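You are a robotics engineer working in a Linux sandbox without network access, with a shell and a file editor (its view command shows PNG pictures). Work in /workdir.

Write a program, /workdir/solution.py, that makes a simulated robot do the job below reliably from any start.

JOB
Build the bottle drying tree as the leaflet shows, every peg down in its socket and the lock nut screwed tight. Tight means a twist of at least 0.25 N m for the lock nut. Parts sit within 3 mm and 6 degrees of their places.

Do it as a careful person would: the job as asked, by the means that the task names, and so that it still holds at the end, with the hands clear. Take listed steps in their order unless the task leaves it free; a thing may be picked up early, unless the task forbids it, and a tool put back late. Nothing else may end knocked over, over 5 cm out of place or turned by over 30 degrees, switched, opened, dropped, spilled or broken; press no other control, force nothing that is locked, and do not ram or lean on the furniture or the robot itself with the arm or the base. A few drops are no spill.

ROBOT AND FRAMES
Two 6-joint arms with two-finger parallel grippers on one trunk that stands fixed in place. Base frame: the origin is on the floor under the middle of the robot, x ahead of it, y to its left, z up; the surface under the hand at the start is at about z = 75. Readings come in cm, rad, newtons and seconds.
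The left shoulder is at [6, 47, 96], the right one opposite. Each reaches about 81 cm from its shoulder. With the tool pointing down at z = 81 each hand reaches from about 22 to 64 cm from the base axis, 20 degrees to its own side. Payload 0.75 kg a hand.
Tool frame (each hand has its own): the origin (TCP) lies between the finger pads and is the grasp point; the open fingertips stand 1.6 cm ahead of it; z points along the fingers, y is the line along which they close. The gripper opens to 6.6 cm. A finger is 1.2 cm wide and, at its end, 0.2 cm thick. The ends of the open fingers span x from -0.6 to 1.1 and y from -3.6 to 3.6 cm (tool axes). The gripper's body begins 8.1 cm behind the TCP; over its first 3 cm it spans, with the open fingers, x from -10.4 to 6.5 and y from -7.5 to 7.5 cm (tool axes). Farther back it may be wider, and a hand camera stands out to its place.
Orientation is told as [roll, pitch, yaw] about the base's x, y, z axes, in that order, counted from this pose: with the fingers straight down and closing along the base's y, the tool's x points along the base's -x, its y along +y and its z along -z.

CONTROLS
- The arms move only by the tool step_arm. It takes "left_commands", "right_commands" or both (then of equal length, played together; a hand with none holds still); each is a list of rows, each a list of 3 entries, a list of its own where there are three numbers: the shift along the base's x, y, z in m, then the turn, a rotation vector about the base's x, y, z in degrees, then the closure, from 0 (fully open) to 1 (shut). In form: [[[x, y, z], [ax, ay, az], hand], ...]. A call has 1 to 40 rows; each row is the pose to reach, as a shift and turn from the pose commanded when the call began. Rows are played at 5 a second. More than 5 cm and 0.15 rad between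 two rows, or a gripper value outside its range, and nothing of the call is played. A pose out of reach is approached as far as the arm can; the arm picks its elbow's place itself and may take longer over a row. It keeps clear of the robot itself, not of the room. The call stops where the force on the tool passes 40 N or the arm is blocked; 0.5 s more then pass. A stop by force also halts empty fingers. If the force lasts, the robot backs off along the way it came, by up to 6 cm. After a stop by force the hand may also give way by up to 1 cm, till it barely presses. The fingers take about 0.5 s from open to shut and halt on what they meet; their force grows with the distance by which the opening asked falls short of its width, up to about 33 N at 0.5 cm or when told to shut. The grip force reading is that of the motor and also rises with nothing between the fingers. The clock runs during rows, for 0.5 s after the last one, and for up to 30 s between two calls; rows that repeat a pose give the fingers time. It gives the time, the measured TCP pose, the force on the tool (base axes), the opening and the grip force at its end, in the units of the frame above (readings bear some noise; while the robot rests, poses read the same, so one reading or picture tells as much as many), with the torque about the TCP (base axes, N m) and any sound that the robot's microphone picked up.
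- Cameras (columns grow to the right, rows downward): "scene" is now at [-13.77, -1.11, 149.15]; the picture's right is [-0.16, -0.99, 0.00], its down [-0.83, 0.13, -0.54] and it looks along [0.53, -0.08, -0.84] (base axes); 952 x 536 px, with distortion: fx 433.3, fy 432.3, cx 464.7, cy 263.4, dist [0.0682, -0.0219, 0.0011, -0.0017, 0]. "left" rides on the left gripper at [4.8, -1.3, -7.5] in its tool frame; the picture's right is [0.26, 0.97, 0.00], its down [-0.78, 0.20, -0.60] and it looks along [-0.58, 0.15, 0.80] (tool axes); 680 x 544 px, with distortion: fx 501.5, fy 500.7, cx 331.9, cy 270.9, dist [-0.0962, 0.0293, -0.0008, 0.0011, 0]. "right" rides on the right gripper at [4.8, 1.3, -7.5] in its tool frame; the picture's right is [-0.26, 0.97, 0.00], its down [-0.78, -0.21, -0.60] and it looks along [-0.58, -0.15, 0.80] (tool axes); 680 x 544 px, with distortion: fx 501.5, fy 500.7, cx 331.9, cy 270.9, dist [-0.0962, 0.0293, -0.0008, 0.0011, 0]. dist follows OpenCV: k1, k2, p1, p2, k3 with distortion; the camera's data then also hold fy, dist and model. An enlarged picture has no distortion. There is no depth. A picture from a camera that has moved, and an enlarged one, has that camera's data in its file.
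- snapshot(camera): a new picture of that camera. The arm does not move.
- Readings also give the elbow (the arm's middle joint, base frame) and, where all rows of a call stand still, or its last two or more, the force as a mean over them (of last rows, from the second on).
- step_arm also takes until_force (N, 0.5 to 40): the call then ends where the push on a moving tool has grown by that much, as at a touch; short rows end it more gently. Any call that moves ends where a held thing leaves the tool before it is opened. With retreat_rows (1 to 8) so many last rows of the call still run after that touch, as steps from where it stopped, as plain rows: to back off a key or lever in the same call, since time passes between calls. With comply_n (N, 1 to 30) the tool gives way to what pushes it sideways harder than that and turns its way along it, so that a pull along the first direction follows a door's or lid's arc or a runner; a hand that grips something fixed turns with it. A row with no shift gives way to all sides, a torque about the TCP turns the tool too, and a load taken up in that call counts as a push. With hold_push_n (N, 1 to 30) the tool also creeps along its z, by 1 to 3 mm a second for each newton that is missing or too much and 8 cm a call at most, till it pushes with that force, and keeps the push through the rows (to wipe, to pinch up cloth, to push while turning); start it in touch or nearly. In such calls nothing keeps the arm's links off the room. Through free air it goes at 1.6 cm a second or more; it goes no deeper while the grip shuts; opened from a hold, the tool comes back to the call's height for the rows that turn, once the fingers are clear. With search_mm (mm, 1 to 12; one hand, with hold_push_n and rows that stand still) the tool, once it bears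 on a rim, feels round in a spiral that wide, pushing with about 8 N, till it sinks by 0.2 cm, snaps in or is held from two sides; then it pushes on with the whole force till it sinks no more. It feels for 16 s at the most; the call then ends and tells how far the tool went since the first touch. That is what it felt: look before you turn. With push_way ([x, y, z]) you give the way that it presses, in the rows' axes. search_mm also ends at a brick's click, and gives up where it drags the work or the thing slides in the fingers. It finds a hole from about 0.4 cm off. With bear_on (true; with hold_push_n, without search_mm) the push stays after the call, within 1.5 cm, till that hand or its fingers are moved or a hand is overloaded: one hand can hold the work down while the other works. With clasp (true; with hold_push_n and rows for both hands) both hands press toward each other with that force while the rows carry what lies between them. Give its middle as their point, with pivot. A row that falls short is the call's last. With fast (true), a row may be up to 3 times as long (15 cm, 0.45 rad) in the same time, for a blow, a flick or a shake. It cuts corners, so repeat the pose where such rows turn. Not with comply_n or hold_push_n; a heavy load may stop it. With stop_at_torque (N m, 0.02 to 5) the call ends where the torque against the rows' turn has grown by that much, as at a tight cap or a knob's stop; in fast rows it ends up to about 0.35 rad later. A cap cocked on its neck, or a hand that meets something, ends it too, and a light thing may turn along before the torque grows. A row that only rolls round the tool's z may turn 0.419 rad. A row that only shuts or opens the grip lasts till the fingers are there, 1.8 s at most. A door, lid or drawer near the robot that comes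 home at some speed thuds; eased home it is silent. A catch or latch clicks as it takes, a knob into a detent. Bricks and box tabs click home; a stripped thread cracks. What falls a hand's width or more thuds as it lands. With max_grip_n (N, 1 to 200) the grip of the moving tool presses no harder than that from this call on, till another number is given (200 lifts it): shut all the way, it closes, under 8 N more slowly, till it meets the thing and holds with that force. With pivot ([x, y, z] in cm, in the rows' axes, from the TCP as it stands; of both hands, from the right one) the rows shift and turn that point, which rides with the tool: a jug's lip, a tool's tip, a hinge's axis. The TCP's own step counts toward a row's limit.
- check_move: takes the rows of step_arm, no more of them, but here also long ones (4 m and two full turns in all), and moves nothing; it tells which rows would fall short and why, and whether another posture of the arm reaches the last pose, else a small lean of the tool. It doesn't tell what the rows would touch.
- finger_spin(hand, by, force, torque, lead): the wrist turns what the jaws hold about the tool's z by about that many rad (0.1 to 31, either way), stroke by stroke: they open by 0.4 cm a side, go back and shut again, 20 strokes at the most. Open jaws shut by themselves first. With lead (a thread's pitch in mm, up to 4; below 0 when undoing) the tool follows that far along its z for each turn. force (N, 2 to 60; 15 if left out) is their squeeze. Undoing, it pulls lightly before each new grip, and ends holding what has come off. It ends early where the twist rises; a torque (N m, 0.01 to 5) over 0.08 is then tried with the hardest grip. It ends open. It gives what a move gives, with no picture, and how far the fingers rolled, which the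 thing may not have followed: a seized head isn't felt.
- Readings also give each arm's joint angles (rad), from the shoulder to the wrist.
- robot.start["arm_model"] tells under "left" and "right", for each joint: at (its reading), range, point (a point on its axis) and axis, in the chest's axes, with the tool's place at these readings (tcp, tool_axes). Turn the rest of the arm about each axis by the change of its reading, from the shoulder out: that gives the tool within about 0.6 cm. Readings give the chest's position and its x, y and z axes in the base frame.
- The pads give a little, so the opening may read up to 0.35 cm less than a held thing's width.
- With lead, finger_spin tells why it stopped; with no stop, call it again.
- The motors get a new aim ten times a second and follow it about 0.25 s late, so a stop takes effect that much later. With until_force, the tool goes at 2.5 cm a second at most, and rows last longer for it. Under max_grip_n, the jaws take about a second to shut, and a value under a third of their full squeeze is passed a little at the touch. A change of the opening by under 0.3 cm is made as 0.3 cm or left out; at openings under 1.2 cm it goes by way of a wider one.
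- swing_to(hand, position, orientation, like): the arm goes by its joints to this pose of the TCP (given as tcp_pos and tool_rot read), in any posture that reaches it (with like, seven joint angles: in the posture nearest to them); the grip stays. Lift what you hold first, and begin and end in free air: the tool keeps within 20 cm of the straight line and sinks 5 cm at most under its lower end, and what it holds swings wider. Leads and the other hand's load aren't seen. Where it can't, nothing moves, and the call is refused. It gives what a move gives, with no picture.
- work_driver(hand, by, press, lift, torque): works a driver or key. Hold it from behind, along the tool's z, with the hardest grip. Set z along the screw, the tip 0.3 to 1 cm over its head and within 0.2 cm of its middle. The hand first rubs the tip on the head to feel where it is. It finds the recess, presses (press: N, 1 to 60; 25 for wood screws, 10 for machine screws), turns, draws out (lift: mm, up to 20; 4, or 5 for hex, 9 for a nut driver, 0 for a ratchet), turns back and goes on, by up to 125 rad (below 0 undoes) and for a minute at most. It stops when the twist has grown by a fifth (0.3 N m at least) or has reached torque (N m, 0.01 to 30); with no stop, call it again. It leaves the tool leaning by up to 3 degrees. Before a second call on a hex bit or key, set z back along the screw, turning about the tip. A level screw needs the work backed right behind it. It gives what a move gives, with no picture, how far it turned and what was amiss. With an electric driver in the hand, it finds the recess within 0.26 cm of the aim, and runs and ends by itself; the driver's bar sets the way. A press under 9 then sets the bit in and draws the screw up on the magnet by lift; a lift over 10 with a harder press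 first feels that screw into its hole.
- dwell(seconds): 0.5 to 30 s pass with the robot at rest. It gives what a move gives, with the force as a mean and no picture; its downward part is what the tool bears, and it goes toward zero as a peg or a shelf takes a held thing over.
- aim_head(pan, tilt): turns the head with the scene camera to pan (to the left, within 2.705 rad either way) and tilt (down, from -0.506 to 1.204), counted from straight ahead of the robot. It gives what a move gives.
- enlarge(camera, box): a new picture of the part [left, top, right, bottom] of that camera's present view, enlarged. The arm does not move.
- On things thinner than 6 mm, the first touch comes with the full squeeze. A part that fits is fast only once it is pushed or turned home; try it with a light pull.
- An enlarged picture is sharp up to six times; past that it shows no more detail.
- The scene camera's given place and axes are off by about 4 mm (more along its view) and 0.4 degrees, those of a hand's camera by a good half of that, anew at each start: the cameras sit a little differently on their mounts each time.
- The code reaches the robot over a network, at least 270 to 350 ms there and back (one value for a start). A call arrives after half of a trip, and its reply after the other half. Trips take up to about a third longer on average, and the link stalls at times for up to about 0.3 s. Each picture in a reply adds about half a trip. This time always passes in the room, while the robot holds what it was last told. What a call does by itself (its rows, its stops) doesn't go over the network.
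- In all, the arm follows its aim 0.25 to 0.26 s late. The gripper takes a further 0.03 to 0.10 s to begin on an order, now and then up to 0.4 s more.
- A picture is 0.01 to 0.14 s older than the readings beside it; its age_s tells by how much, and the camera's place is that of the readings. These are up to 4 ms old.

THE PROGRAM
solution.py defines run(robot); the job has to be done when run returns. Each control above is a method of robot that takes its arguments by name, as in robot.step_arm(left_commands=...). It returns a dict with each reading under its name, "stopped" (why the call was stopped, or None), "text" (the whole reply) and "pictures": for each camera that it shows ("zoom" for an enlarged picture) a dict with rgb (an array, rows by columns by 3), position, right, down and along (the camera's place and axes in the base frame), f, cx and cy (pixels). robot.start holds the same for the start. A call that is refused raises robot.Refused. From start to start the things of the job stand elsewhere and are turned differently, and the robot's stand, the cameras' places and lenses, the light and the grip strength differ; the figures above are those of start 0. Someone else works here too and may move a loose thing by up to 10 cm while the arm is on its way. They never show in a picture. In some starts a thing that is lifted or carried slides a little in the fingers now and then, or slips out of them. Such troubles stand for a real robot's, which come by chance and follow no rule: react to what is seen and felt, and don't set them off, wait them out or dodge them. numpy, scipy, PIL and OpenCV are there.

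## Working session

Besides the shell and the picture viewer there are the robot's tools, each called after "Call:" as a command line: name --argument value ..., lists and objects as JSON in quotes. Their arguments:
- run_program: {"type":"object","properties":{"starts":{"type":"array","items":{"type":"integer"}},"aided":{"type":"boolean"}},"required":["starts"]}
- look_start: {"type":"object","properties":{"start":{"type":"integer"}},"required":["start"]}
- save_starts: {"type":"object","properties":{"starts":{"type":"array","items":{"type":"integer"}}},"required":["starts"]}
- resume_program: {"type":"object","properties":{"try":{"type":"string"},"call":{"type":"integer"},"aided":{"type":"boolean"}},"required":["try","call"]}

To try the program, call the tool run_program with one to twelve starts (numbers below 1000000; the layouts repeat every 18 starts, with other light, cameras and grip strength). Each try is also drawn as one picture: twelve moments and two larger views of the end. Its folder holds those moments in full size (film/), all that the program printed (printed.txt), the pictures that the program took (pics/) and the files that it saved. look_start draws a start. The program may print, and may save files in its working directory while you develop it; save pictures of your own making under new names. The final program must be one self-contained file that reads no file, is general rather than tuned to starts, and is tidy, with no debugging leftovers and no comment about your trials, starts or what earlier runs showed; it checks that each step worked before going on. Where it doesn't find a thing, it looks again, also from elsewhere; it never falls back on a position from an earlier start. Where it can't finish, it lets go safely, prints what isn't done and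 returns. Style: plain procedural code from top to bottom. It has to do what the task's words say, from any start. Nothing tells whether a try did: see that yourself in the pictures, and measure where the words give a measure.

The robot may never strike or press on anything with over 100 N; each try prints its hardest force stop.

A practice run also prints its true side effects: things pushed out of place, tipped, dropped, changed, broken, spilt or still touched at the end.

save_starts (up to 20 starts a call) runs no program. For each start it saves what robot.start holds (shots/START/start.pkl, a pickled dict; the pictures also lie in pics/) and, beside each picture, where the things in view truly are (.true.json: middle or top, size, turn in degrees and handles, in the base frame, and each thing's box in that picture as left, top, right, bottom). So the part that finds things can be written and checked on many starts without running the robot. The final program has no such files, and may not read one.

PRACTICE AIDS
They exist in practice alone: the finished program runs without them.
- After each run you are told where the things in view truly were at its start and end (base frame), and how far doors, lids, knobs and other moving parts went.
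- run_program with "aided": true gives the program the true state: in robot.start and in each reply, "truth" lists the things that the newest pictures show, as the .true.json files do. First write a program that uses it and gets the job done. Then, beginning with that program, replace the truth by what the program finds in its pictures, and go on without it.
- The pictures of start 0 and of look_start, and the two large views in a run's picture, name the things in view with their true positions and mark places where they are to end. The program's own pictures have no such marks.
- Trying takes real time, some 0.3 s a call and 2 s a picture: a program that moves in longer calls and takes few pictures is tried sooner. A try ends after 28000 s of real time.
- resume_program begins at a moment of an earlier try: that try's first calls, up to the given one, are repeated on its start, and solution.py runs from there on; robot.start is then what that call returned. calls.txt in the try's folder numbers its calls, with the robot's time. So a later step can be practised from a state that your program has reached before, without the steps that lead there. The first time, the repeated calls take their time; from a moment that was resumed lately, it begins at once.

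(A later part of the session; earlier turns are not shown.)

```bash
cd /workdir; cat src/25_finding.py w/dry.py
```

```text
# ---------------------------------------------------------------- finding the things

BOARD_TOP = 76.2
SHAPES = {"base": base_shape(), "ring": ring_shape(), "red": hub_shape("red"), "green": hub_shape("green"),
          "nut": nut_shape(), "long": peg_shape(PEG_LENGTH["long"]), "short": peg_shape(PEG_LENGTH["short"]),
          "long rack": rack_shape("long"), "short rack": rack_shape("short"), "leaflet": leaflet_shape(),
          "board": slab(SIZE["board_x"], SIZE["board_y"], -SIZE["board_h"], 0, 1.5)}
COLOUR = {"base": "red", "ring": "black", "red": "red", "green": "green", "nut": "black", "long": "white", "short": "blue"}
NAME = {"base": "base", "ring": "spacer ring", "red": "red hub", "green": "green hub", "nut": "lock nut",
        "long": "long peg", "short": "short peg"}
RADIUS = {"base": 9.0, "ring": 1.9, "red": 3.2, "green": 3.2, "nut": 2.3, "long": 6.0, "short": 4.0}
MIDDLE = {"base": 1.0, "ring": 1.0, "red": 2.3, "green": 2.3, "nut": 1.8, "long": 6.5, "short": 5.0}


def is_part(thing):
    return thing["kind"] in COLOUR


def rides_on(item, other):
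    return item is not None and (item is other or rides_on(item.get("parent"), other))


def group_of(job, thing):
    """The thing and all that rides on it."""
    return [other for other in job["all"] if rides_on(other, thing) and not other["lost"]]


def set_lost(job, thing, lost):
    """Keeps the list of the things whose places are known."""
    thing["lost"] = lost
    missing = [other for other in job["all"] if other["lost"]]
    job["things"] = [other for other in job["all"] if not any(rides_on(other, gone) for gone in missing)]


def new_thing(job, kind, parent=None, anchor=np.eye(4), cov=doubt(1, 1), lost=True):
    thing = new_item(job, parent, anchor, cov, kind=kind, shape=SHAPES[kind], placed=False, lost=lost, haunts=[])
    job["all"].append(thing)
    return thing


def new_things(job):
    job["board"] = new_thing(job, "board", None, frame(BOARD_TOP * Z), doubt([0.01, 0.01, 0.3], 0.05))
    for kind in ("base", "leaflet", "nut"):
        job[kind] = new_thing(job, kind)
    for kind in ("ring", "ring", "ring", "red", "red", "green"):
        new_thing(job, kind)
    for kind in PEG_LENGTH:
        rack = new_thing(job, kind + " rack")
        for hole in rack_holes(kind):
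            new_thing(job, kind, rack, frame(hole), doubt(0.03, [0.4, 0.4, 0.01]), False)


def scale_of(view):
    """The pixels to a cm on the board, in the middle of the view."""
    middle = at_height(view, np.array(view["rgb"].shape[1::-1]) / 2, BOARD_TOP)
    return view["focal"][0] / np.clip(project(view, middle)[1][0], 10, 150)


def colour_mask(view, colour):
    if colour not in view:
        red, green, blue = np.moveaxis(view["soft"] + 6, 2, 0)
        small = cv2.medianBlur(cv2.resize(view["rgb"], None, fx=0.125, fy=0.125, interpolation=cv2.INTER_AREA), 21)
        around = cv2.resize(small, red.shape[::-1]).astype(np.float32) + 6
        wide = np.ones((int(2.2 * scale_of(view)) | 1,) * 2)
        view[colour] = np.float32({
            "red": red - green - 2 * np.abs(green - blue) > 0.25 * red,
            "green": green > 1.2 * np.maximum(red, blue),
            "blue": blue > 1.25 * np.maximum(red, green),
            "white": (blue > 1.2 * cv2.morphologyEx(blue, cv2.MORPH_OPEN, wide)) & (blue > 0.5 * red) & (blue < 1.3 * red),
            "black": (red < 0.55 * around[..., 0]) & (red < 1.6 * blue) & (np.maximum(green, blue) < 1.6 * red)}[colour])
    return view[colour]


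def colour_share(job, view, thing):
    """The share of the thing's body that has its colour in the view."""
    points = place(pose_of(job, thing), thing["shape"]["balls"][:, :3])
    pixels = project(view, points)[0]
    others = [moved(other["shape"], pose_of(job, other))["solids"] for other in job["things"] if other is not thing]
    seen = inside(view, pixels) & ~hidden(points, view["pose"][:3, 3], np.concatenate([view["screens"], *others]))
    return float(sample(colour_mask(view, COLOUR[thing["kind"]]), pixels[seen, None]).mean()) if seen.any() else 0.0


def blobs(view, kind, least):
    """Where on the board there is a patch of about the kind's colour and size, and how clear it is."""
    height, reach = BOARD_TOP + MIDDLE[kind], RADIUS[kind] * scale_of(view)
    mask = cv2.resize(colour_mask(view, COLOUR[kind]), None, fx=0.25, fy=0.25, interpolation=cv2.INTER_AREA)
    level = cv2.GaussianBlur(mask, (0, 0), reach / 7) - 0.8 * cv2.GaussianBlur(mask, (0, 0), reach / 2.5)
    tops = (level == cv2.dilate(level, np.ones((5, 5)))) & (level > least)
    found = []
    for v, u in np.argwhere(tops):
        pixel = np.array([u, v]) * 4 + 1.5
        point = at_height(view, pixel, height)
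        if inside(view, pixel, reach / 2) and sight_line(view, pixel)[2] < 0 and 18 < point[0] < 85 and abs(point[1]) < 70:
            found.append((level[v, u], point * [1, 1, 0] + BOARD_TOP * Z))
    return found


def board_margin(job, points):
    """How far points lie within the board's outline."""
    local = np.abs(place(inv(pose_of(job, job["board"])), points))
    return np.minimum(SIZE["board_x"] - local[..., 0], SIZE["board_y"] - local[..., 1])


def rests(job, thing, point):
    """The ways in which a thing may stand about a point: poses with their doubts."""
    board, kind, riders = pose_of(job, job["board"]), thing["kind"], [one for one in job["all"] if one["parent"] is thing]
    local = place(inv(board), point) * [1, 1, 0]
    if kind == "base":
        yaws = np.arange(0, 360 if riders else 90, 15) * DEG
        return [(board @ frame(local, rot(Z * yaw)), doubt([1.5, 1.5, 0.02], [0.1, 0.1, 6])) for yaw in yaws]
    if "rack" in kind:
        middle = frame(-np.mean([peg["anchor"][:3, 3] for peg in riders], axis=0))
        return [(board @ frame(local, rot(Z * yaw * DEG)) @ middle, doubt([2.5, 3, 0.02], [0.1, 0.1, 3])) for yaw in range(0, 360, 10)]
    yaws = [0.0] if kind == "nut" else np.arange(0, 90, 15) * DEG
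    turn, margin = (0.5, 0.5, 1 if kind == "nut" else 6), board_margin(job, point)
    ways = [(frame(local, rot(Z * yaw)), doubt([0.7, 0.7, 0.03], turn)) for yaw in yaws if margin > -1.5]
    if margin < 2:
        out = np.sign(local) * (X if SIZE["board_x"] - abs(local[0]) < SIZE["board_y"] - abs(local[1]) else Y)
        ways += [(frame(local - sink * Z, rot(np.cross(Z, out) * tilt * DEG) @ rot(Z * yaw)), doubt([0.8, 0.8, 0.4], 6))
                 for sink, tilt in ((1.2, 0), (0.8, 13), (0.5, 25)) for yaw in yaws]
    return [(board @ pose, cov) for pose, cov in ways]


def judge(job, view, group):
    """How well the edges and colours of a fitted group agree with the view, less for a part in the board or afloat."""
    parts = [thing for thing in group if is_part(thing) and thing["seen"] > 0]
    if not parts:
        return agreement(group) * (not any(map(is_part, group)))
    seen = [part["seen"] for part in parts]
    colour = np.average([colour_share(job, view, part) for part in parts], weights=seen)
    pose, top = pose_of(job, group[0]), pose_of(job, job["board"])[2, 3]
    balls = moved(group[0]["shape"], pose)["balls"]
    sunk = np.max(np.minimum(top - balls[:, 2], board_margin(job, balls[:, :3])) + balls[:, 3])
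    afloat = min(-board_margin(job, pose[:3, 3]), np.min(balls[:, 2] - balls[:, 3]) - top + SIZE["board_h"])
    misfit = 0 if job["board"]["lost"] else max(0, sunk - 0.3, afloat - 0.3)
    return agreement(parts) * min(1, 0.3 + colour) * (sum(seen) > 100) - 0.4 * misfit


def best_of(job, view, thing, parent, ways, tries=3):
    """The best of some poses for a lost thing, fitted to the view: its score, the pose to begin from and its doubt."""
    attach(job, thing, parent, *ways[0])
    set_lost(job, thing, False)
    group, tried, fitted = group_of(job, thing), [], []
    for pose, cov in ways:
        attach(job, thing, parent, pose, cov)
        mean = job["mean"].copy()
        follow(job, [view])
        tried.append((search(job, view, group, job["cov"])[0], len(tried), pose_of(job, thing), cov))
        job["mean"] = mean
    for _, _, pose, cov in sorted(tried, reverse=True)[:tries]:
        attach(job, thing, parent, pose, cov)
        result, mean = fit(job, [view], [group]), job["mean"]
        job["mean"] = result["mean"]
        fitted.append((judge(job, view, group) - 0.003 * result["surprise"], len(fitted), pose_of(job, thing), cov))
        job["mean"] = mean
    set_lost(job, thing, True)
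    score, _, pose, cov = max(fitted)
    return score, pose, cov


def fix(job, views, thing, parent, pose, cov):
    attach(job, thing, parent, pose, cov)
    set_lost(job, thing, False)
    adopt(job, fit(job, views, [group_of(job, thing)]))


def view_of(views, point):
    """The view that has the point farthest within its borders."""
    def room(view):
        pixel = project(view, point)[0][0]
        return min(*pixel, *(np.array(view["rgb"].shape[1::-1]) - pixel))
    return max(views, key=room)


def spots(views, kind):
    """The patches of all views, the clearest first."""
    points, least = [], {"base": 0.3, "long": 0.04, "short": 0.04}.get(kind, 0.2)
    for _, point in sorted((blob for view in views for blob in blobs(view, kind, least)), key=lambda blob: -blob[0]):
        if all(norm(point - other) > 1.5 for other in points):
            points.append(point)
    return points


def taken(job, point, room):
    """Whether a point of the board lies under a known part, or behind the leaflet."""
    leaflet = moved(SHAPES["leaflet"], pose_of(job, job["leaflet"]))["solids"]
    if not job["leaflet"]["lost"] and hidden((point + 2 * Z)[None], job["overview"]["pose"][:3, 3], leaflet)[0]:
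        return True
    return any(norm(point[:2] - pose_of(job, thing)[:2, 3]) < room + {"base": 10, "red": 2.5, "green": 2.5}.get(thing["kind"], 1)
               for thing in job["things"] if is_part(thing))


def haunt(job, parent, pose, placed=False):
    """A place at which to look for a thing if it gets lost."""
    return parent, inv(pose_of(job, parent)) @ pose, placed


def mislay(job, thing):
    thing["haunts"] = [haunt(job, thing["parent"], pose_of(job, thing))]
    set_lost(job, thing, True)


def find_at_haunts(job, views, thing):
    """Looks for a lost thing where it was last, and for one that slipped, where it came from or was going."""
    for parent, local, placed in thing["haunts"]:
        if any(parent is other for other in job["things"]):
            pose, cov = pose_of(job, parent) @ local, doubt([0.3, 0.3, 0.02], [0.2, 0.2, 3])
            score, pose, cov = best_of(job, view_of(views, pose[:3, 3]), thing, parent, [(pose, cov)])
            if score > 0.6:
                fix(job, views, thing, parent, pose, cov)
                thing["placed"] = placed
                return


def find_at_patches(job, views, things, enough):
    """Looks for lost things among the patches of their colours."""
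    finds = []
    for kind, thing in {thing["kind"]: thing for thing in things}.items():
        wanted = sum(other["kind"] == kind for other in things)
        for point in spots(views, kind.split()[0]):
            on_table = job["board"]["lost"] or max(board_margin(job, point + side * Y) for side in (-10, 0, 10)) > -2.5
            if on_table and not taken(job, point, 1) and sum(find[0] > 0.75 and find[3] == kind for find in finds) < wanted:
                finds.append((*best_of(job, view_of(views, point), thing, job["board"], rests(job, thing, point)), kind))
    for score, pose, cov, kind in sorted(finds, key=lambda find: -find[0]):
        thing = next((thing for thing in things if thing["lost"] and thing["kind"] == kind), None)
        if thing is not None and score > enough and not taken(job, pose[:3, 3], 1.5):
            fix(job, views, thing, job["board"], pose, cov)


def is_needed(job, thing):
    return is_part(thing) or "rack" in thing["kind"] and any(peg["parent"] is thing for peg in job["all"])


def missing(job):
    return [thing for thing in job["all"] if thing["lost"] and is_needed(job, thing)]


def find_lost(job, views, enough):
    for kinds in (["base"], ["long rack"], ["short rack"], COLOUR):
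        for thing in missing(job):
            if thing["kind"] in kinds:
                find_at_haunts(job, views, thing)
        find_at_patches(job, views, [thing for thing in missing(job) if thing["kind"] in kinds], enough)


def find_board(job):
    """Finds the board under the base, and the leaflet behind it."""
    view, base, board, stand = job["overview"], job["base"], job["board"], pose_of(job, job["base"])
    set_lost(job, base, True)
    ways = [(frame([*stand[:2, 3], BOARD_TOP], rot(Z * yaw * DEG)) @ frame([ahead, 0, 0]), doubt([0.8, 1.5, 0.3], [0.05, 0.05, 2]))
            for yaw in (-8, -4, 0, 4, 8) for ahead in range(1, 14, 2)]
    fix(job, [view], board, None, *best_of(job, view, board, None, ways, 10)[1:])
    ways = [(pose_of(job, board) @ frame([6.5, 0, 0], rot(Z * yaw * DEG)), doubt([2, 3, 0.1], [0.1, 2, 3])) for yaw in (-8, 0, 8)]
    fix(job, [view], job["leaflet"], board, *best_of(job, view, job["leaflet"], board, ways)[1:])
# dry.py n.. : whole sequence on an ideal robot
exec(open('w/dev.py').read())
friction_lag=lambda *a:0; give=lambda *a:0
V=os.environ.get('V'); OUT=[]
def log(*a):
    OUT.append(' '.join(map(str,a)))
    if V: print(*a)
def play(job,arm,aims,**k):
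    n=0
    for a,b in zip([arm['aim'],*aims],aims):
        s=twist_to(forward(arm['hand'],a),forward(arm['hand'],b)); n+=int(max(norm(s[:3])/4.4,norm(s[3:])/0.135))+1
    bad=[b for b in aims if np.any(b<LOWEST-0.12) or np.any(b>HIGHEST+0.12)]
    if bad: log('LIMIT',arm['hand'],bad[0])
    job['time']+=n/5+0.9; arm['aim']=aims[-1]; arm['read']=aims[-1].copy()
    if arm['closure']<1: arm['width']=OPENING*(1-arm['closure'])
    elif held_by(job,arm) is None:
        p=place(pose_of(job,arm),PAD); c=[(np.min(np.linalg.norm(moved(t['shape'],pose_of(job,t))['balls'][:,:3]-p,axis=1))+3*(t['kind']=='base' and job['nut']['placed']),t['kind']) for t in job['things'] if is_part(t)]
        arm['width']=WIDTH[min(c)[1]]-0.1
    job['reply']={'stopped':None,'left_moment':[0,0,0],'right_moment':[0,0,0]}
def observe(job,names,*a,**k): job['time']+=0.5*len(names); job['pics']+=len(names); return True
def slip_on(job,arm,part,yaw): hover(job,arm,part,on_post(job,20,yaw)); return True
_stroke=stroke
def stroke(job,arm,height,az,tilt):
    _stroke(job,arm,height,az,tilt); h=height-0.2*(az[0]-az[-1])/2/np.pi; job['nut']['anchor']=frame(max(h,21.8)*Z); job['strokes']+=1; return h<21.8
_put=put_nut
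on_stud=lambda *a:True
def wrapf(name,after):
    f=globals()[name]
    def g(job,*a,**k):
        t=time.process_time(); r=f(job,*a,**k); log(after(job,r,*a,**k)+(' (%.0fs)'%(time.process_time()-t) if time.process_time()-t>1.5 else '')); return r
    globals()[name]=g
def _g(job,part,grip): P=pose_of(job,part); return '%s a%.0f t%.0f'%(part['kind'],heading(-(P@grip)[:3,0])/DEG,angle(grip[:3,2],-Z)/DEG)
def _d(job,arm,kind,grip): r,y,low=way_down(job,surroundings(job,arm),kind,grip); return ' >a%.0f fall%.1f'%(heading((on_post(job,0,y)@grip)[:3,2])/DEG,low-stack_top(job))
wrapf('plan_sleeve',lambda job,r,arm,kind:_g(job,*r)+_d(job,arm,kind,r[1]))
wrapf('plan_peg',lambda job,r,*a:'p%.0f'%(angle(r[1][:3,2],-Z)/DEG))
wrapf('plan_nut',lambda job,r,*a:r[0]['hand']+' '+_g(job,*r[1:]))
wrapf('plan_turn',lambda job,r,arm,turn:'none' if r is None else '[T%.0f/%.0f s%.0f a%.0f]'%(r[0]/DEG,turn/DEG,angle(r[1][:3,2],-Z)/DEG,heading(r[1][:3,2])/DEG))
wrapf('present_socket',lambda job,r,hub:'@%.0f'%(bearing(job,hub,r)/DEG))
DBG={'sway':(1,8,6,4)}
_swr=swing_round
def swing_round(job,arm,turn):
    _swr(job,arm,turn); attach(job,job['base'],job['board'],on_post(job,0,turn*float(os.environ.get('EFF',0.85))),doubt(.1,.1))
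def find_turn(job,start,turn): pass
wrapf('plan_strokes',lambda job,r:'%s t%.0f'%(r[0]['hand'],r[1]/DEG))
_sr=show_ring
def show_ring(job,arm,ring):
    _sr(job,arm,ring); P=pose_of(job,ring); log('show%.0f'%(angle(P[:3,2],job['overview']['pose'][:3,3]-P[:3,3])/DEG)+('' if P[2,3]>90 else '!!'))
_rest=rest_pose
_tr=travel
def travel(job,arm,goal,may_ask=True):
    if not may_ask and norm(twist_to(goal,rest_pose(arm['hand'])))<0.01: log('(ask)')
    return _tr(job,arm,goal,may_ask)
def dry(n,shift=None):
    job=loadfit('jobs',n)[0]; job.update(time=0,pics=0,strokes=0,tight=False); OUT.clear(); t0=time.time()
    for a in job['arms'].values(): a['aim']=a['read'].copy(); a['calibrated']=False
    if shift: shift(job)
    try:
        while not job['tight']: next_step(job,False)
        leave(job)
    except Trouble as e: log('TROUBLE',e,'at',progress(job))
    print(n,'sim %.0f pics %d strokes %d cpu %.0f'%(job['time'],job['pics'],job['strokes'],time.time()-t0),'|',' '.join(OUT),flush=True); return job
if __name__=='__main__' and sys.argv[0].endswith('dry.py'):
    for n in map(int,sys.argv[1:]): dry(n)
```

```bash
cd /workdir; ls runs | tail -14; ls runs/026_start0 | grep -v pkl
```

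```text
025_start9
026_start0
026_start1
026_start10
026_start12
026_start13
026_start2
026_start3
026_start4
026_start5
026_start6
026_start8
026_start9
jobs
calls.txt
film
film.png
log.txt
motion.txt
pics
printed.txt
solution.py
```

```bash
cd /workdir; for s in 0 4 3 9; do echo == $s; grep -A2000 "STEP 20" runs/026_start$s/log.txt | grep -E "STROKE|BEAR|REPLY|TROUB|PLAN_STR" | cut -c1-170 | sed -n '24,52p'; done
```

```text
== 0
[ 2323  6021] BEAR miss [-0.01 -0.02  0.06  0.22 -0.01  0.92] M [0.16, 0.08, 0.3] w 4.4 cpu 0.0
[ 2325  6025] STROKE False h 22.16 104..-16 ended -15 base [44.95 -9.44 76.32] 141.8 cpu 0.1
[ 2342  6086] BEAR miss [-0.04 -0.03  0.08  0.27  0.15  0.41] M [0.15, 0.03, 0.31] w 4.44 cpu 0.0
[ 2344  6090] STROKE False h 22.09 104..-16 ended -16 base [44.97 -9.45 76.32] 141.8 cpu 0.1
[ 2363  6159] BEAR miss [ 0.03 -0.05  0.11  0.27  0.14 -0.09] M [0.4, -0.05, 0.27] w 4.42 cpu 0.0
[ 2364  6165] STROKE False h 22.03 104..-16 ended -16 base [44.97 -9.44 76.31] 141.9 cpu 0.1
[ 2382  6231] BEAR miss [-0.04 -0.01  0.03  0.17  0.54 -0.05] M [0.2, -0.14, 0.24] w 4.4 cpu 0.0
[ 2383  6236] STROKE False h 21.96 104..-16 ended -16 base [44.97 -9.43 76.31] 141.9 cpu 0.1
[ 2416  6379] BEAR miss [ 0.   -0.    0.13  0.23  0.03  0.53] M [0.09, 0.12, 0.26] w 4.44 cpu 0.1
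[ 2417  6385] STROKE False h 21.90 104..-16 ended -15 base [44.98 -9.42 76.31] 141.9 cpu 0.1
[ 2451  6512] BEAR miss [-0.01  0.01  0.06  0.27  0.14  0.53] M [0.23, 0.02, 0.35] w 4.44 cpu 0.1
[ 2453  6518] STROKE False h 21.82 104..-16 ended -15 base [44.99 -9.41 76.31] 141.8 cpu 0.1
[ 2464  6562]   REPLY stopped in row 11 (right hand): the torque grew by the amount asked; the commanded pose is now the measured one ["right joints allow a turn about th
[ 2471  6566] STROKE True h 21.78 104..-16 ended 90 base [44.99 -9.39 76.3 ] 140.7 cpu 0.1
[ 2481  6598]   REPLY stopped in row 6 (right hand): the torque grew by the amount asked; the commanded pose is now the measured one ["right joints allow a turn about the
[ 2486  6603] STROKE True h 21.78 104..-16 ended 98 base [45.01 -9.4  76.3 ] 140.8 cpu 0.1
== 4
[ 2741  7199] BEAR miss [ 0.01  0.04 -0.01  0.36 -0.05  0.39] M [-0.02, -0.15, 0.25] w 4.46 cpu 0.0
[ 2742  7205] STROKE False h 22.11 10..-110 ended -110 base [44.38  1.59 76.19] 149.5 cpu 0.1
[ 2761  7256] BEAR miss [ 0.    0.11  0.    0.35 -0.23  0.77] M [0.08, -0.11, 0.25] w 4.41 cpu 0.0
[ 2763  7261] STROKE False h 22.05 10..-110 ended -109 base [44.37  1.59 76.2 ] 149.5 cpu 0.0
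[ 2783  7304] BEAR miss [-0.03  0.01  0.03  0.06 -0.04  0.81] M [0.01, -0.09, 0.29] w 4.44 cpu 0.0
[ 2785  7308] STROKE False h 21.98 10..-110 ended -109 base [44.37  1.57 76.2 ] 149.5 cpu 0.1
[ 2815  7385] BEAR miss [-0.01  0.09  0.01  0.13 -0.01  0.85] M [-0.01, -0.15, 0.31] w 4.46 cpu 0.1
[ 2817  7389] STROKE False h 21.92 10..-110 ended -109 base [44.37  1.58 76.2 ] 149.6 cpu 0.1
[ 2848  7482] BEAR miss [-0.02  0.05  0.05  0.2   0.01  0.52] M [0.11, -0.31, 0.22] w 4.41 cpu 0.1
[ 2849  7487] STROKE False h 21.86 10..-110 ended -110 base [44.36  1.57 76.2 ] 149.6 cpu 0.1
[ 2882  7613] BEAR miss [-0.02  0.05 -0.02  0.19 -0.03  0.8 ] M [-0.03, -0.24, 0.38] w 4.44 cpu 0.1
[ 2884  7619] STROKE False h 21.79 10..-110 ended -109 base [44.36  1.58 76.2 ] 149.6 cpu 0.1
[ 2923  7755] BEAR miss [-0.23 -0.2  -0.02  0.48  1.16  1.36] M [-0.01, -0.14, 0.74] w 4.46 cpu 0.1
[ 2924  7760] STROKE False h 21.75 10..-110 ended -110 base [44.34  1.58 76.19] 148.6 cpu 0.1
[ 2961  7910] BEAR miss [-0.33 -0.23 -0.06  0.59  1.26  0.97] M [-0.12, -0.18, 0.72] w 4.42 cpu 0.1
[ 2963  7918] STROKE False h 21.74 10..-110 ended -111 base [44.19  1.69 76.18] 145.8 cpu 0.2
[ 2996  8061] BEAR miss [-0.7  -0.56 -0.01  0.28  1.3   0.55] M [-0.12, -0.19, 0.73] w 4.37 cpu 0.1
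[ 2998  8068] STROKE False h 21.74 10..-110 ended -111 base [44.08  2.27 76.19] 138.3 cpu 0.1
[ 3033  8219] BEAR miss [-0.27 -0.2  -0.08  0.5   1.23  1.15] M [-0.04, -0.18, 0.77] w 4.46 cpu 0.1
[ 3035  8227] STROKE False h 21.74 10..-110 ended -110 base [43.72  2.75 76.19] 132.7 cpu 0.1
[ 3075  8406] BEAR miss [-0.42 -0.36 -0.03  0.23  1.32  1.53] M [-0.02, -0.1, 0.84] w 4.46 cpu 0.1
[ 3077  8411] STROKE True h 21.73 10..-110 ended -109 base [43.52  2.81 76.18] 130.8 cpu 0.2
[ 3113  8562] BEAR miss [-0.73 -0.45 -0.1   0.5   1.61  1.35] M [0.02, -0.14, 0.98] w 4.42 cpu 0.1
[ 3115  8572] STROKE True h 21.74 10..-110 ended -111 base [43.17  2.79 76.18] 128.0 cpu 0.1
== 3
[ 2562  7014] BEAR miss [ 0.08  0.03 -0.1   0.43  0.3   0.25] M [0.38, -0.04, 0.29] w 4.46 cpu 0.0
[ 2564  7017] STROKE False h 22.18 104..-16 ended -17 base [ 43.54 -10.99  76.12] 144.2 cpu 0.0
[ 2583  7077] BEAR miss [ 0.07  0.05  0.02  0.33 -0.04 -0.01] M [0.24, -0.22, 0.31] w 4.42 cpu 0.0
[ 2584  7083] STROKE False h 22.11 104..-16 ended -16 base [ 43.55 -10.99  76.11] 144.2 cpu 0.1
[ 2604  7144] BEAR miss [-0.04  0.1   0.    0.33  0.2  -0.31] M [0.3, -0.09, 0.26] w 4.44 cpu 0.0
[ 2606  7150] STROKE False h 22.04 104..-16 ended -16 base [ 43.56 -10.99  76.1 ] 144.2 cpu 0.1
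[ 2626  7228] BEAR miss [0.   0.07 0.06 0.28 0.11 0.34] M [0.29, -0.08, 0.27] w 4.46 cpu 0.1
[ 2627  7231] STROKE False h 21.99 104..-16 ended -16 base [ 43.56 -10.97  76.09] 144.1 cpu 0.1
[ 2662  7343] BEAR miss [-0.04  0.12  0.07  0.11 -0.26  0.48] M [0.25, 0.05, 0.28] w 4.43 cpu 0.1
[ 2664  7346] STROKE False h 21.92 104..-16 ended -16 base [ 43.59 -10.95  76.08] 144.1 cpu 0.1
[ 2697  7438] BEAR miss [-0.03  0.09 -0.07  0.25 -0.    0.18] M [0.42, -0.17, 0.44] w 4.44 cpu 0.1
[ 2698  7441] STROKE False h 21.85 104..-16 ended -16 base [ 43.59 -10.9   76.07] 143.9 cpu 0.1
[ 2737  7567] BEAR miss [-0.04  0.08  0.02 -0.66  0.04  0.94] M [0.14, -0.11, 0.63] w 4.46 cpu 0.1
[ 2738  7571] STROKE False h 21.80 104..-16 ended -16 base [ 43.6  -10.87  76.07] 142.5 cpu 0.1
[ 2776  7711] BEAR miss [-0.03 -0.08  0.   -1.04  0.39  1.06] M [0.11, 0.05, 0.67] w 4.45 cpu 0.1
[ 2777  7715] STROKE False h 21.80 104..-16 ended -17 base [ 43.59 -10.84  76.06] 141.1 cpu 0.1
[ 2810  7840] BEAR miss [ 0.3  -0.43 -0.01 -1.01  0.33  0.44] M [0.15, -0.11, 0.64] w 4.4 cpu 0.1
[ 2812  7843] STROKE False h 21.80 104..-16 ended -16 base [ 43.59 -10.95  76.05] 139.9 cpu 0.1
[ 2850  8015] BEAR miss [ 0.17 -0.28  0.03 -0.72  0.13  0.28] M [0.15, -0.15, 0.56] w 4.45 cpu 0.1
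[ 2851  8020] STROKE False h 21.81 104..-16 ended -16 base [ 43.4  -11.32  76.05] 136.4 cpu 0.2
[ 2886  8173] BEAR miss [ 0.18 -0.31 -0.   -1.1   0.13  0.68] M [0.22, -0.11, 0.72] w 4.46 cpu 0.1
[ 2887  8178] STROKE False h 21.80 104..-16 ended -17 base [ 43.24 -11.56  76.04] 133.6 cpu 0.1
[ 2923  8324] BEAR miss [ 0.22 -0.31 -0.04 -1.47  0.36  0.99] M [0.12, -0.03, 0.71] w 4.45 cpu 0.1
[ 2924  8330] STROKE False h 21.81 104..-16 ended -17 base [ 43.13 -11.87  76.04] 131.4 cpu 0.2
[ 2959  8498] BEAR miss [ 0.37 -0.64 -0.09 -1.27  0.14 -0.01] M [0.06, -0.08, 0.5] w 4.26 cpu 0.1
[ 2960  8504] STROKE False h 21.80 103..-17 ended -17 base [ 43.03 -12.15  76.03] 129.0 cpu 0.2
[ 2994  8692] BEAR miss [ 0.2  -0.23 -0.08 -1.17  0.12  0.87] M [0.12, -0.12, 0.62] w 4.42 cpu 0.1
[ 2996  8698] STROKE False h 21.79 103..-17 ended -17 base [ 42.2  -12.52  76.03] 121.4 cpu 0.2
[ 3033  8896] BEAR miss [ 0.22 -0.2   0.04 -1.5   0.09  0.96] M [0.22, -0.09, 0.85] w 4.46 cpu 0.2
== 9
[ 2509  6344] BEAR miss [-0.01  0.08 -0.02  0.09  0.03  0.7 ] M [0.14, -0.16, 0.21] w 4.41 cpu 0.0
[ 2511  6350] STROKE False h 22.12 10..-110 ended -110 base [41.47  4.18 76.3 ] 150.8 cpu 0.0
[ 2531  6415] BEAR miss [-0.    0.06 -0.05 -0.04 -0.01  0.21] M [0.09, -0.2, 0.2] w 4.43 cpu 0.0
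[ 2533  6423] STROKE False h 22.06 10..-110 ended -110 base [41.48  4.18 76.3 ] 150.9 cpu 0.0
[ 2554  6487] BEAR miss [-0.08  0.    0.02  0.09  0.03  0.24] M [0.05, -0.25, 0.24] w 4.45 cpu 0.0
[ 2556  6495] STROKE False h 21.99 10..-110 ended -110 base [41.5   4.23 76.29] 151.1 cpu 0.1
[ 2588  6609] BEAR miss [ 0.06  0.08 -0.07  0.33 -0.47 -0.27] M [-0.23, -0.54, 0.22] w 4.43 cpu 0.1
[ 2591  6617] STROKE False h 21.93 10..-110 ended -110 base [41.5   4.25 76.29] 151.3 cpu 0.1
[ 2627  6758] BEAR miss [ 0.03  0.05 -0.08  0.22 -0.29 -0.  ] M [-0.03, -0.34, 0.2] w 4.41 cpu 0.1
[ 2629  6764] STROKE False h 21.87 10..-110 ended -110 base [41.53  4.22 76.28] 151.2 cpu 0.1
[ 2662  6876] BEAR miss [-0.03  0.03 -0.11  0.46 -0.11  0.57] M [-0.06, -0.33, 0.29] w 4.45 cpu 0.1
[ 2664  6881] STROKE False h 21.81 10..-110 ended -110 base [41.57  4.19 76.28] 151.1 cpu 0.1
[ 2697  7008] BEAR miss [ 0.3   0.22 -0.27  0.74  1.11  2.41] M [-0.07, -0.17, 0.92] w 4.41 cpu 0.1
[ 2698  7013] STROKE True h 21.77 10..-110 ended -109 base [41.57  4.18 76.27] 150.0 cpu 0.1
[ 2706  7038] TROUBLE Trouble('the lock nut is not seen on the stud')
[ 2724  7081] PLAN_STROKES left tilt 40 cpu 0.3
[ 2784  7224] BEAR miss [-0.45 -0.23  0.29 -0.01  1.01  0.67] M [-0.01, -0.09, 0.67] w 3.95 cpu 0.1
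[ 2786  7229] STROKE False h 21.77 11..-109 ended -110 base [42.05  4.87 76.21] 79.4 cpu 0.1
[ 2794  7256] TROUBLE Trouble('the lock nut is not seen on the stud')
[ 2812  7296] PLAN_STROKES left tilt 40 cpu 0.2
[ 2874  7403] BEAR miss [-0.92 -0.66  0.17 -0.02  1.45  0.59] M [-0.21, -0.01, 0.78] w 3.76 cpu 0.1
[ 2876  7406] STROKE False h 21.77 12..-108 ended -108 base [41.87  6.6  76.22] -36.2 cpu 0.1
[ 2883  7432] TROUBLE Trouble('the lock nut is not seen on the stud')
[ 2900  7483] PLAN_STROKES left tilt 40 cpu 0.2
[ 2961  7642] BEAR miss [-0.86 -1.19  1.04 -1.39  0.73 -0.01] M [-0.06, -0.35, 0.83] w 3.65 cpu 0.1
[ 2964  7652] STROKE True h 21.77 12..-108 ended -108 base [41.22  8.23 76.22] 24.1 cpu 0.1
[ 2971  7694] TROUBLE Trouble('the lock nut is not seen on the stud')
[ 2989  7728] PLAN_STROKES left tilt 40 cpu 0.2
[ 3031  7846]   REPLY stopped in row 18 (left hand): the held thing left the tool; the commanded pose is now the measured one ["left joints allow a turn about the tool's 
```

```bash
cd /workdir; for s in 1 10 2; do echo == $s; grep -E "PLAN_TURN|TURNED|BEAR|TROUB|REPLY" runs/026_start$s/log.txt | awk '/PLAN_TURN/{p=1} p{print} /TURNED|TROUB/{p=0}' | cut -c1-150 | sed -e 's/cpu.*//' | grep -v PLAN_TURN | head -34; done
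```

```text
== 1
[  233   603] BEAR miss [-0.59  0.39  0.11  0.24  0.01  0.39] M [0.39, -0.13, 0.19] w 0.88 
[  238   626] TURNED (0.8, 8, 7.5, 3) level 9 tilt 35 asked -58 got -59 eff 1.02 moved [-0.53  0.35] base [47.02 -4.23 76.23] 31.4
[  346   900] BEAR miss [-0.43  0.22  0.46  0.52  0.16  0.41] M [0.07, 0.13, 0.11] w 0.88 
[  350   926] TURNED (1.4, 7, 6, 4) level 9 tilt 35 asked -91 got -85 eff 0.93 moved [-0.52  0.14] base [46.39 -3.97 76.22] -53.4
[  456  1170] BEAR miss [-0.18  0.03  0.16  0.12  0.17 -0.13] M [0.11, 0.21, 0.08] w 0.88 
[  461  1189] TURNED (1.2, 5, 6, 4) level 9 tilt 35 asked -96 got -74 eff 0.77 moved [-0.2  -0.06] base [46.19 -4.01 76.23] -128.9
[  584  1452] BEAR miss [-0.42  0.68  0.16  0.72 -0.05  0.94] M [0.2, -0.23, 0.37] w 0.88 
[  589  1470] TURNED (1.0, 8, 6, 4) level 9 tilt 40 asked -110 got -92 eff 0.84 moved [-0.57  0.61] base [45.61 -3.36 76.22] 140.5
[  816  1990] BEAR miss [-0.36  0.09  0.13  0.27 -0.01  0.5 ] M [0.35, -0.17, 0.25] w 0.88 
[  821  2013] TURNED (0.8, 8, 7.5, 3) level 15 tilt 35 asked -63 got -42 eff 0.66 moved [-0.41 -0.  ] base [45.21 -3.39 76.23] 99.3
[  953  2366] BEAR miss [-0.3   0.39  0.25  0.54 -0.16  0.62] M [-0.06, 0.17, 0.11] w 0.88 
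[  957  2388] TURNED (1.4, 7, 6, 4) level 15 tilt 40 asked -110 got -93 eff 0.84 moved [-0.36  0.33] base [44.88 -3.05 76.2 ] 6.4
[ 1070  2680] BEAR miss [ 0.12  0.03  0.24  0.26 -0.05 -0.26] M [0.37, -0.01, 0.29] w 0.88 
[ 1074  2705] TURNED (1.2, 5, 6, 4) level 15 tilt 40 asked -110 got -70 eff 0.64 moved [ 0.11 -0.07] base [44.99 -3.1  76.2 ] -64.0
[ 1110  2798] BEAR miss [-0.63  0.51  0.49  0.53 -0.09  0.61] M [0.26, -0.19, 0.12] w 0.88 
[ 1115  2823] TURNED (1.0, 8, 6, 4) level 15 tilt 35 asked -36 got -30 eff 0.83 moved [-1.71 -0.1 ] base [43.28 -3.2  76.21] -94.2
[ 1229  3132] BEAR miss [-0.41  0.32  0.16  0.23  0.36  0.42] M [0.28, 0.04, 0.31] w 0.88 
[ 1233  3157] TURNED (0.8, 8, 7.5, 3) level 15 tilt 35 asked -105 got -72 eff 0.69 moved [-0.54  0.4 ] base [42.75 -2.81 76.19] -165.4
[ 1544  3913] BEAR miss [-0.95  0.72  0.62  0.64 -0.01  1.  ] M [0.13, 0.09, 0.1] w 0.88 
[ 1549  3942] TURNED (1.4, 7, 6, 4) level 22 tilt 35 asked -75 got -37 eff 0.49 moved [-2.38  0.38] base [40.41 -2.36 76.17] 158.0
[ 1580  4016] BEAR miss [-0.27 -0.13  0.64 -0.22 -0.39  0.53] M [0.23, -0.07, 0.08] w 0.88 
[ 1585  4047] TURNED (1.2, 5, 6, 4) level 22 tilt 35 asked -36 got -26 eff 0.71 moved [-1.24 -1.31] base [39.17 -3.67 76.17] 132.4
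[ 1703  4391] BEAR miss [-0.69  0.26  0.19  0.27  0.42  0.36] M [0.33, 0.21, 0.25] w 0.88 
[ 1707  4423] TURNED (1.0, 8, 6, 4) level 22 tilt 35 asked -109 got -70 eff 0.64 moved [-0.75  0.15] base [38.44 -3.53 76.16] 63.0
[ 1742  4509] BEAR miss [-0.63  0.33  0.34  0.42  0.14  0.67] M [0.05, 0.18, -0.06] w 0.88 
[ 1747  4546] TURNED (0.8, 8, 7.5, 3) level 22 tilt 35 asked -33 got -23 eff 0.71 moved [-1.29 -0.06] base [37.15 -3.58 76.16] 39.5
[ 1845  4828]   REPLY stopped in row 25 (right hand): the held thing left the tool; the commanded pose is now the measured one ["right joints allow a 
[ 1855  4836] TROUBLE Trouble('the right arm was stopped: stopped in row 25 (right hand): the held thing left the tool; the commanded pose is now the 
[ 1930  5060] BEAR miss [-0.44  0.69  0.95  0.83 -2.03  1.57] M [0.48, -0.01, 0.22] w 0.88 
[ 1935  5093] TURNED (1.2, 5, 6, 4) level 22 tilt 35 asked -110 got -64 eff 0.58 moved [-0.6   0.95] base [33.34 -2.7  76.14] 16.8
[ 1993  5275] BEAR miss [-0.85  0.58  0.79  0.8  -2.05  1.57] M [0.41, 0.08, 0.2] w 0.88 
[ 1997  5307] TURNED (1.0, 8, 6, 4) level 22 tilt 25 asked -86 got -56 eff 0.65 moved [-2.57 -0.06] base [30.77 -2.76 76.15] -39.2
== 10
[  242   628] BEAR miss [-1.09  1.2   0.68  1.59  0.16  0.96] M [0.51, -0.17, 0.18] w 0.88 
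[  247   656] TURNED (1.4, 7, 6, 4) level 9 tilt 35 asked -57 got -31 eff 0.55 moved [-2.49  2.25] base [44.32 -3.67 76.17] -32.4
[  358   933] BEAR miss [-0.52  0.25  0.15  0.32  0.5   0.44] M [0.35, -0.02, 0.16] w 0.88 
[  362   954] TURNED (1.2, 5, 6, 4) level 9 tilt 35 asked -110 got -95 eff 0.86 moved [-0.5   0.37] base [43.81 -3.23 76.12] -125.6
[  492  1266] BEAR miss [-0.74  0.82  0.2   1.    0.32  0.94] M [-0.23, 0.21, -0.13] w 0.88 
[  497  1290] TURNED (1.0, 8, 6, 4) level 9 tilt 35 asked -110 got -88 eff 0.80 moved [-1.1   1.14] base [42.72 -2.08 76.12] 144.2
[  635  1576] BEAR miss [-0.53  0.35  0.09  0.16  0.98  0.41] M [0.37, 0.03, 0.26] w 0.88 
[  639  1596] TURNED (0.8, 8, 7.5, 3) level 9 tilt 35 asked -110 got -67 eff 0.61 moved [-0.59  0.42] base [42.11 -1.64 76.13] 78.8
[  680  1692] BEAR miss [-0.17  0.42  0.15  0.35 -0.13  0.38] M [0.14, 0.07, 0.06] w 0.88 
[  684  1710] TURNED (1.4, 7, 6, 4) level 9 tilt 35 asked -47 got -37 eff 0.78 moved [-0.21  0.48] base [41.9  -1.16 76.15] 42.0
[  887  2185] BEAR miss [-0.51  0.65  0.14  0.51  0.08  0.83] M [0.55, -0.11, 0.15] w 0.87 
[  892  2213] TURNED (1.2, 5, 6, 4) level 15 tilt 35 asked -54 got -43 eff 0.81 moved [-0.48  0.93] base [41.45 -0.23 76.11] -2.2
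[ 1002  2503] BEAR miss [-0.55  0.21  0.13  0.04  0.61  0.35] M [0.32, 0.09, 0.27] w 0.88 
[ 1006  2531] TURNED (1.0, 8, 6, 4) level 15 tilt 40 asked -105 got -73 eff 0.69 moved [-0.52  0.25] base [40.91  0.01 76.1 ] -74.9
[ 1143  2902] BEAR miss [-0.53  0.19  0.24  0.09  0.83  0.03] M [0.06, 0.19, -0.01] w 0.87 
[ 1147  2930] TURNED (0.8, 8, 7.5, 3) level 15 tilt 40 asked -110 got -67 eff 0.60 moved [-0.6  0.1] base [40.29  0.12 76.1 ] -141.4
[ 1192  3044] BEAR miss [-0.7   0.34  0.07  0.26  0.18  0.71] M [0.28, 0.06, 0.23] w 0.88 
[ 1196  3067] TURNED (1.4, 7, 6, 4) level 15 tilt 35 asked -51 got -41 eff 0.80 moved [-0.79  0.4 ] base [39.5   0.52 76.11] 177.5
[ 1303  3330] BEAR miss [-0.55  0.2   0.21 -0.07  0.57 -0.09] M [0.25, 0.14, 0.18] w 0.88 
[ 1308  3357] TURNED (1.2, 5, 6, 4) level 15 tilt 35 asked -106 got -88 eff 0.83 moved [-0.71  0.17] base [38.77  0.68 76.13] 89.6
[ 1550  3943] BEAR miss [-0.32  0.19  0.08  0.09  0.14  0.12] M [0.25, 0.17, 0.1] w 0.88 
[ 1555  3970] TURNED (1.0, 8, 6, 4) level 22 tilt 35 asked -60 got -29 eff 0.49 moved [-0.29  0.21] base [38.48  0.89 76.11] 60.2
[ 1587  4050] BEAR miss [-0.36  0.53  0.05  0.64 -0.01  0.81] M [0.55, -0.2, 0.1] w 0.88 
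[ 1592  4077] TURNED (0.8, 8, 7.5, 3) level 22 tilt 35 asked -28 got -21 eff 0.77 moved [-0.36  0.6 ] base [38.12  1.48 76.11] 38.7
[ 1704  4390] BEAR miss [-0.48  0.28  0.14  0.1   0.6   0.38] M [0.33, 0.14, 0.21] w 0.88 
[ 1708  4420] TURNED (1.4, 7, 6, 4) level 22 tilt 35 asked -103 got -56 eff 0.54 moved [-0.58  0.36] base [37.53  1.78 76.11] -17.3
[ 1741  4497] BEAR miss [-0.87  0.7   0.08  0.56  0.27  1.16] M [0.3, -0.02, 0.15] w 0.88 
[ 1745  4529] TURNED (1.2, 5, 6, 4) level 22 tilt 35 asked -42 got -33 eff 0.79 moved [-0.83  0.91] base [36.7   2.69 76.1 ] -50.1
[ 1868  4895] BEAR miss [-1.13  0.54  0.35  0.37  0.54  1.19] M [0.14, 0.14, 0.2] w 0.88 
[ 1873  4926] TURNED (1.0, 8, 6, 4) level 22 tilt 35 asked -104 got -44 eff 0.42 moved [-2.05  0.41] base [34.64  3.1  76.1 ] -94.2
[ 1920  5068] BEAR miss [-0.83  0.47  0.19  0.2   0.17  1.  ] M [-0.49, 0.37, -0.11] w 0.88 
[ 1924  5096] TURNED (0.8, 8, 7.5, 3) level 22 tilt 35 asked -58 got -15 eff 0.25 moved [-1.25  0.25] base [33.39  3.35 76.11] -108.9
[ 1961  5189] BEAR miss [-0.85  0.47  0.05  0.18  0.38  0.86] M [0.19, 0.07, 0.14] w 0.88 
[ 1965  5222] TURNED (1.4, 7, 6, 4) level 22 tilt 35 asked -43 got -15 eff 0.35 moved [-0.91  0.47] base [32.48  3.82 76.1 ] -123.7
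== 2
[  225   569] BEAR miss [-0.6   0.84  0.11  0.47 -0.1   0.88] M [0.24, 0.01, 0.17] w 0.88 
[  230   592] TURNED (1.4, 7, 6, 4) level 9 tilt 45 asked -50 got -41 eff 0.81 moved [-0.53  0.87] base [56.94 -4.42 76.38] -40.9
[  348   877]   REPLY stopped in row 9 (right hand): the force on the tool passed its limit at 40 N (the readings are from after the stop); the comman
[  356   886] TROUBLE Trouble('the right arm was stopped: stopped in row 9 (right hand): the force on the tool passed its limit at 40 N (the readings 
[  403   989]   REPLY stopped in row 9 (right hand): the force on the tool passed its limit at 40 N (the readings are from after the stop); the comman
[  411  1000] TROUBLE Trouble('the right arm was stopped: stopped in row 9 (right hand): the force on the tool passed its limit at 40 N (the readings 
[  455  1080]   REPLY stopped in row 7 (right hand): the force on the tool passed its limit at 40 N (the readings are from after the stop); the comman
[  462  1089] TROUBLE Trouble('the right arm was stopped: stopped in row 7 (right hand): the force on the tool passed its limit at 40 N (the readings 
[  538  1263] BEAR miss [ 1.29 -1.65  0.79 -3.83 -1.76 -2.49] M [0.22, -0.06, 0.24] w 0.88 
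[  541  1285] TROUBLE Trouble('the base is not seen after its turn')
```

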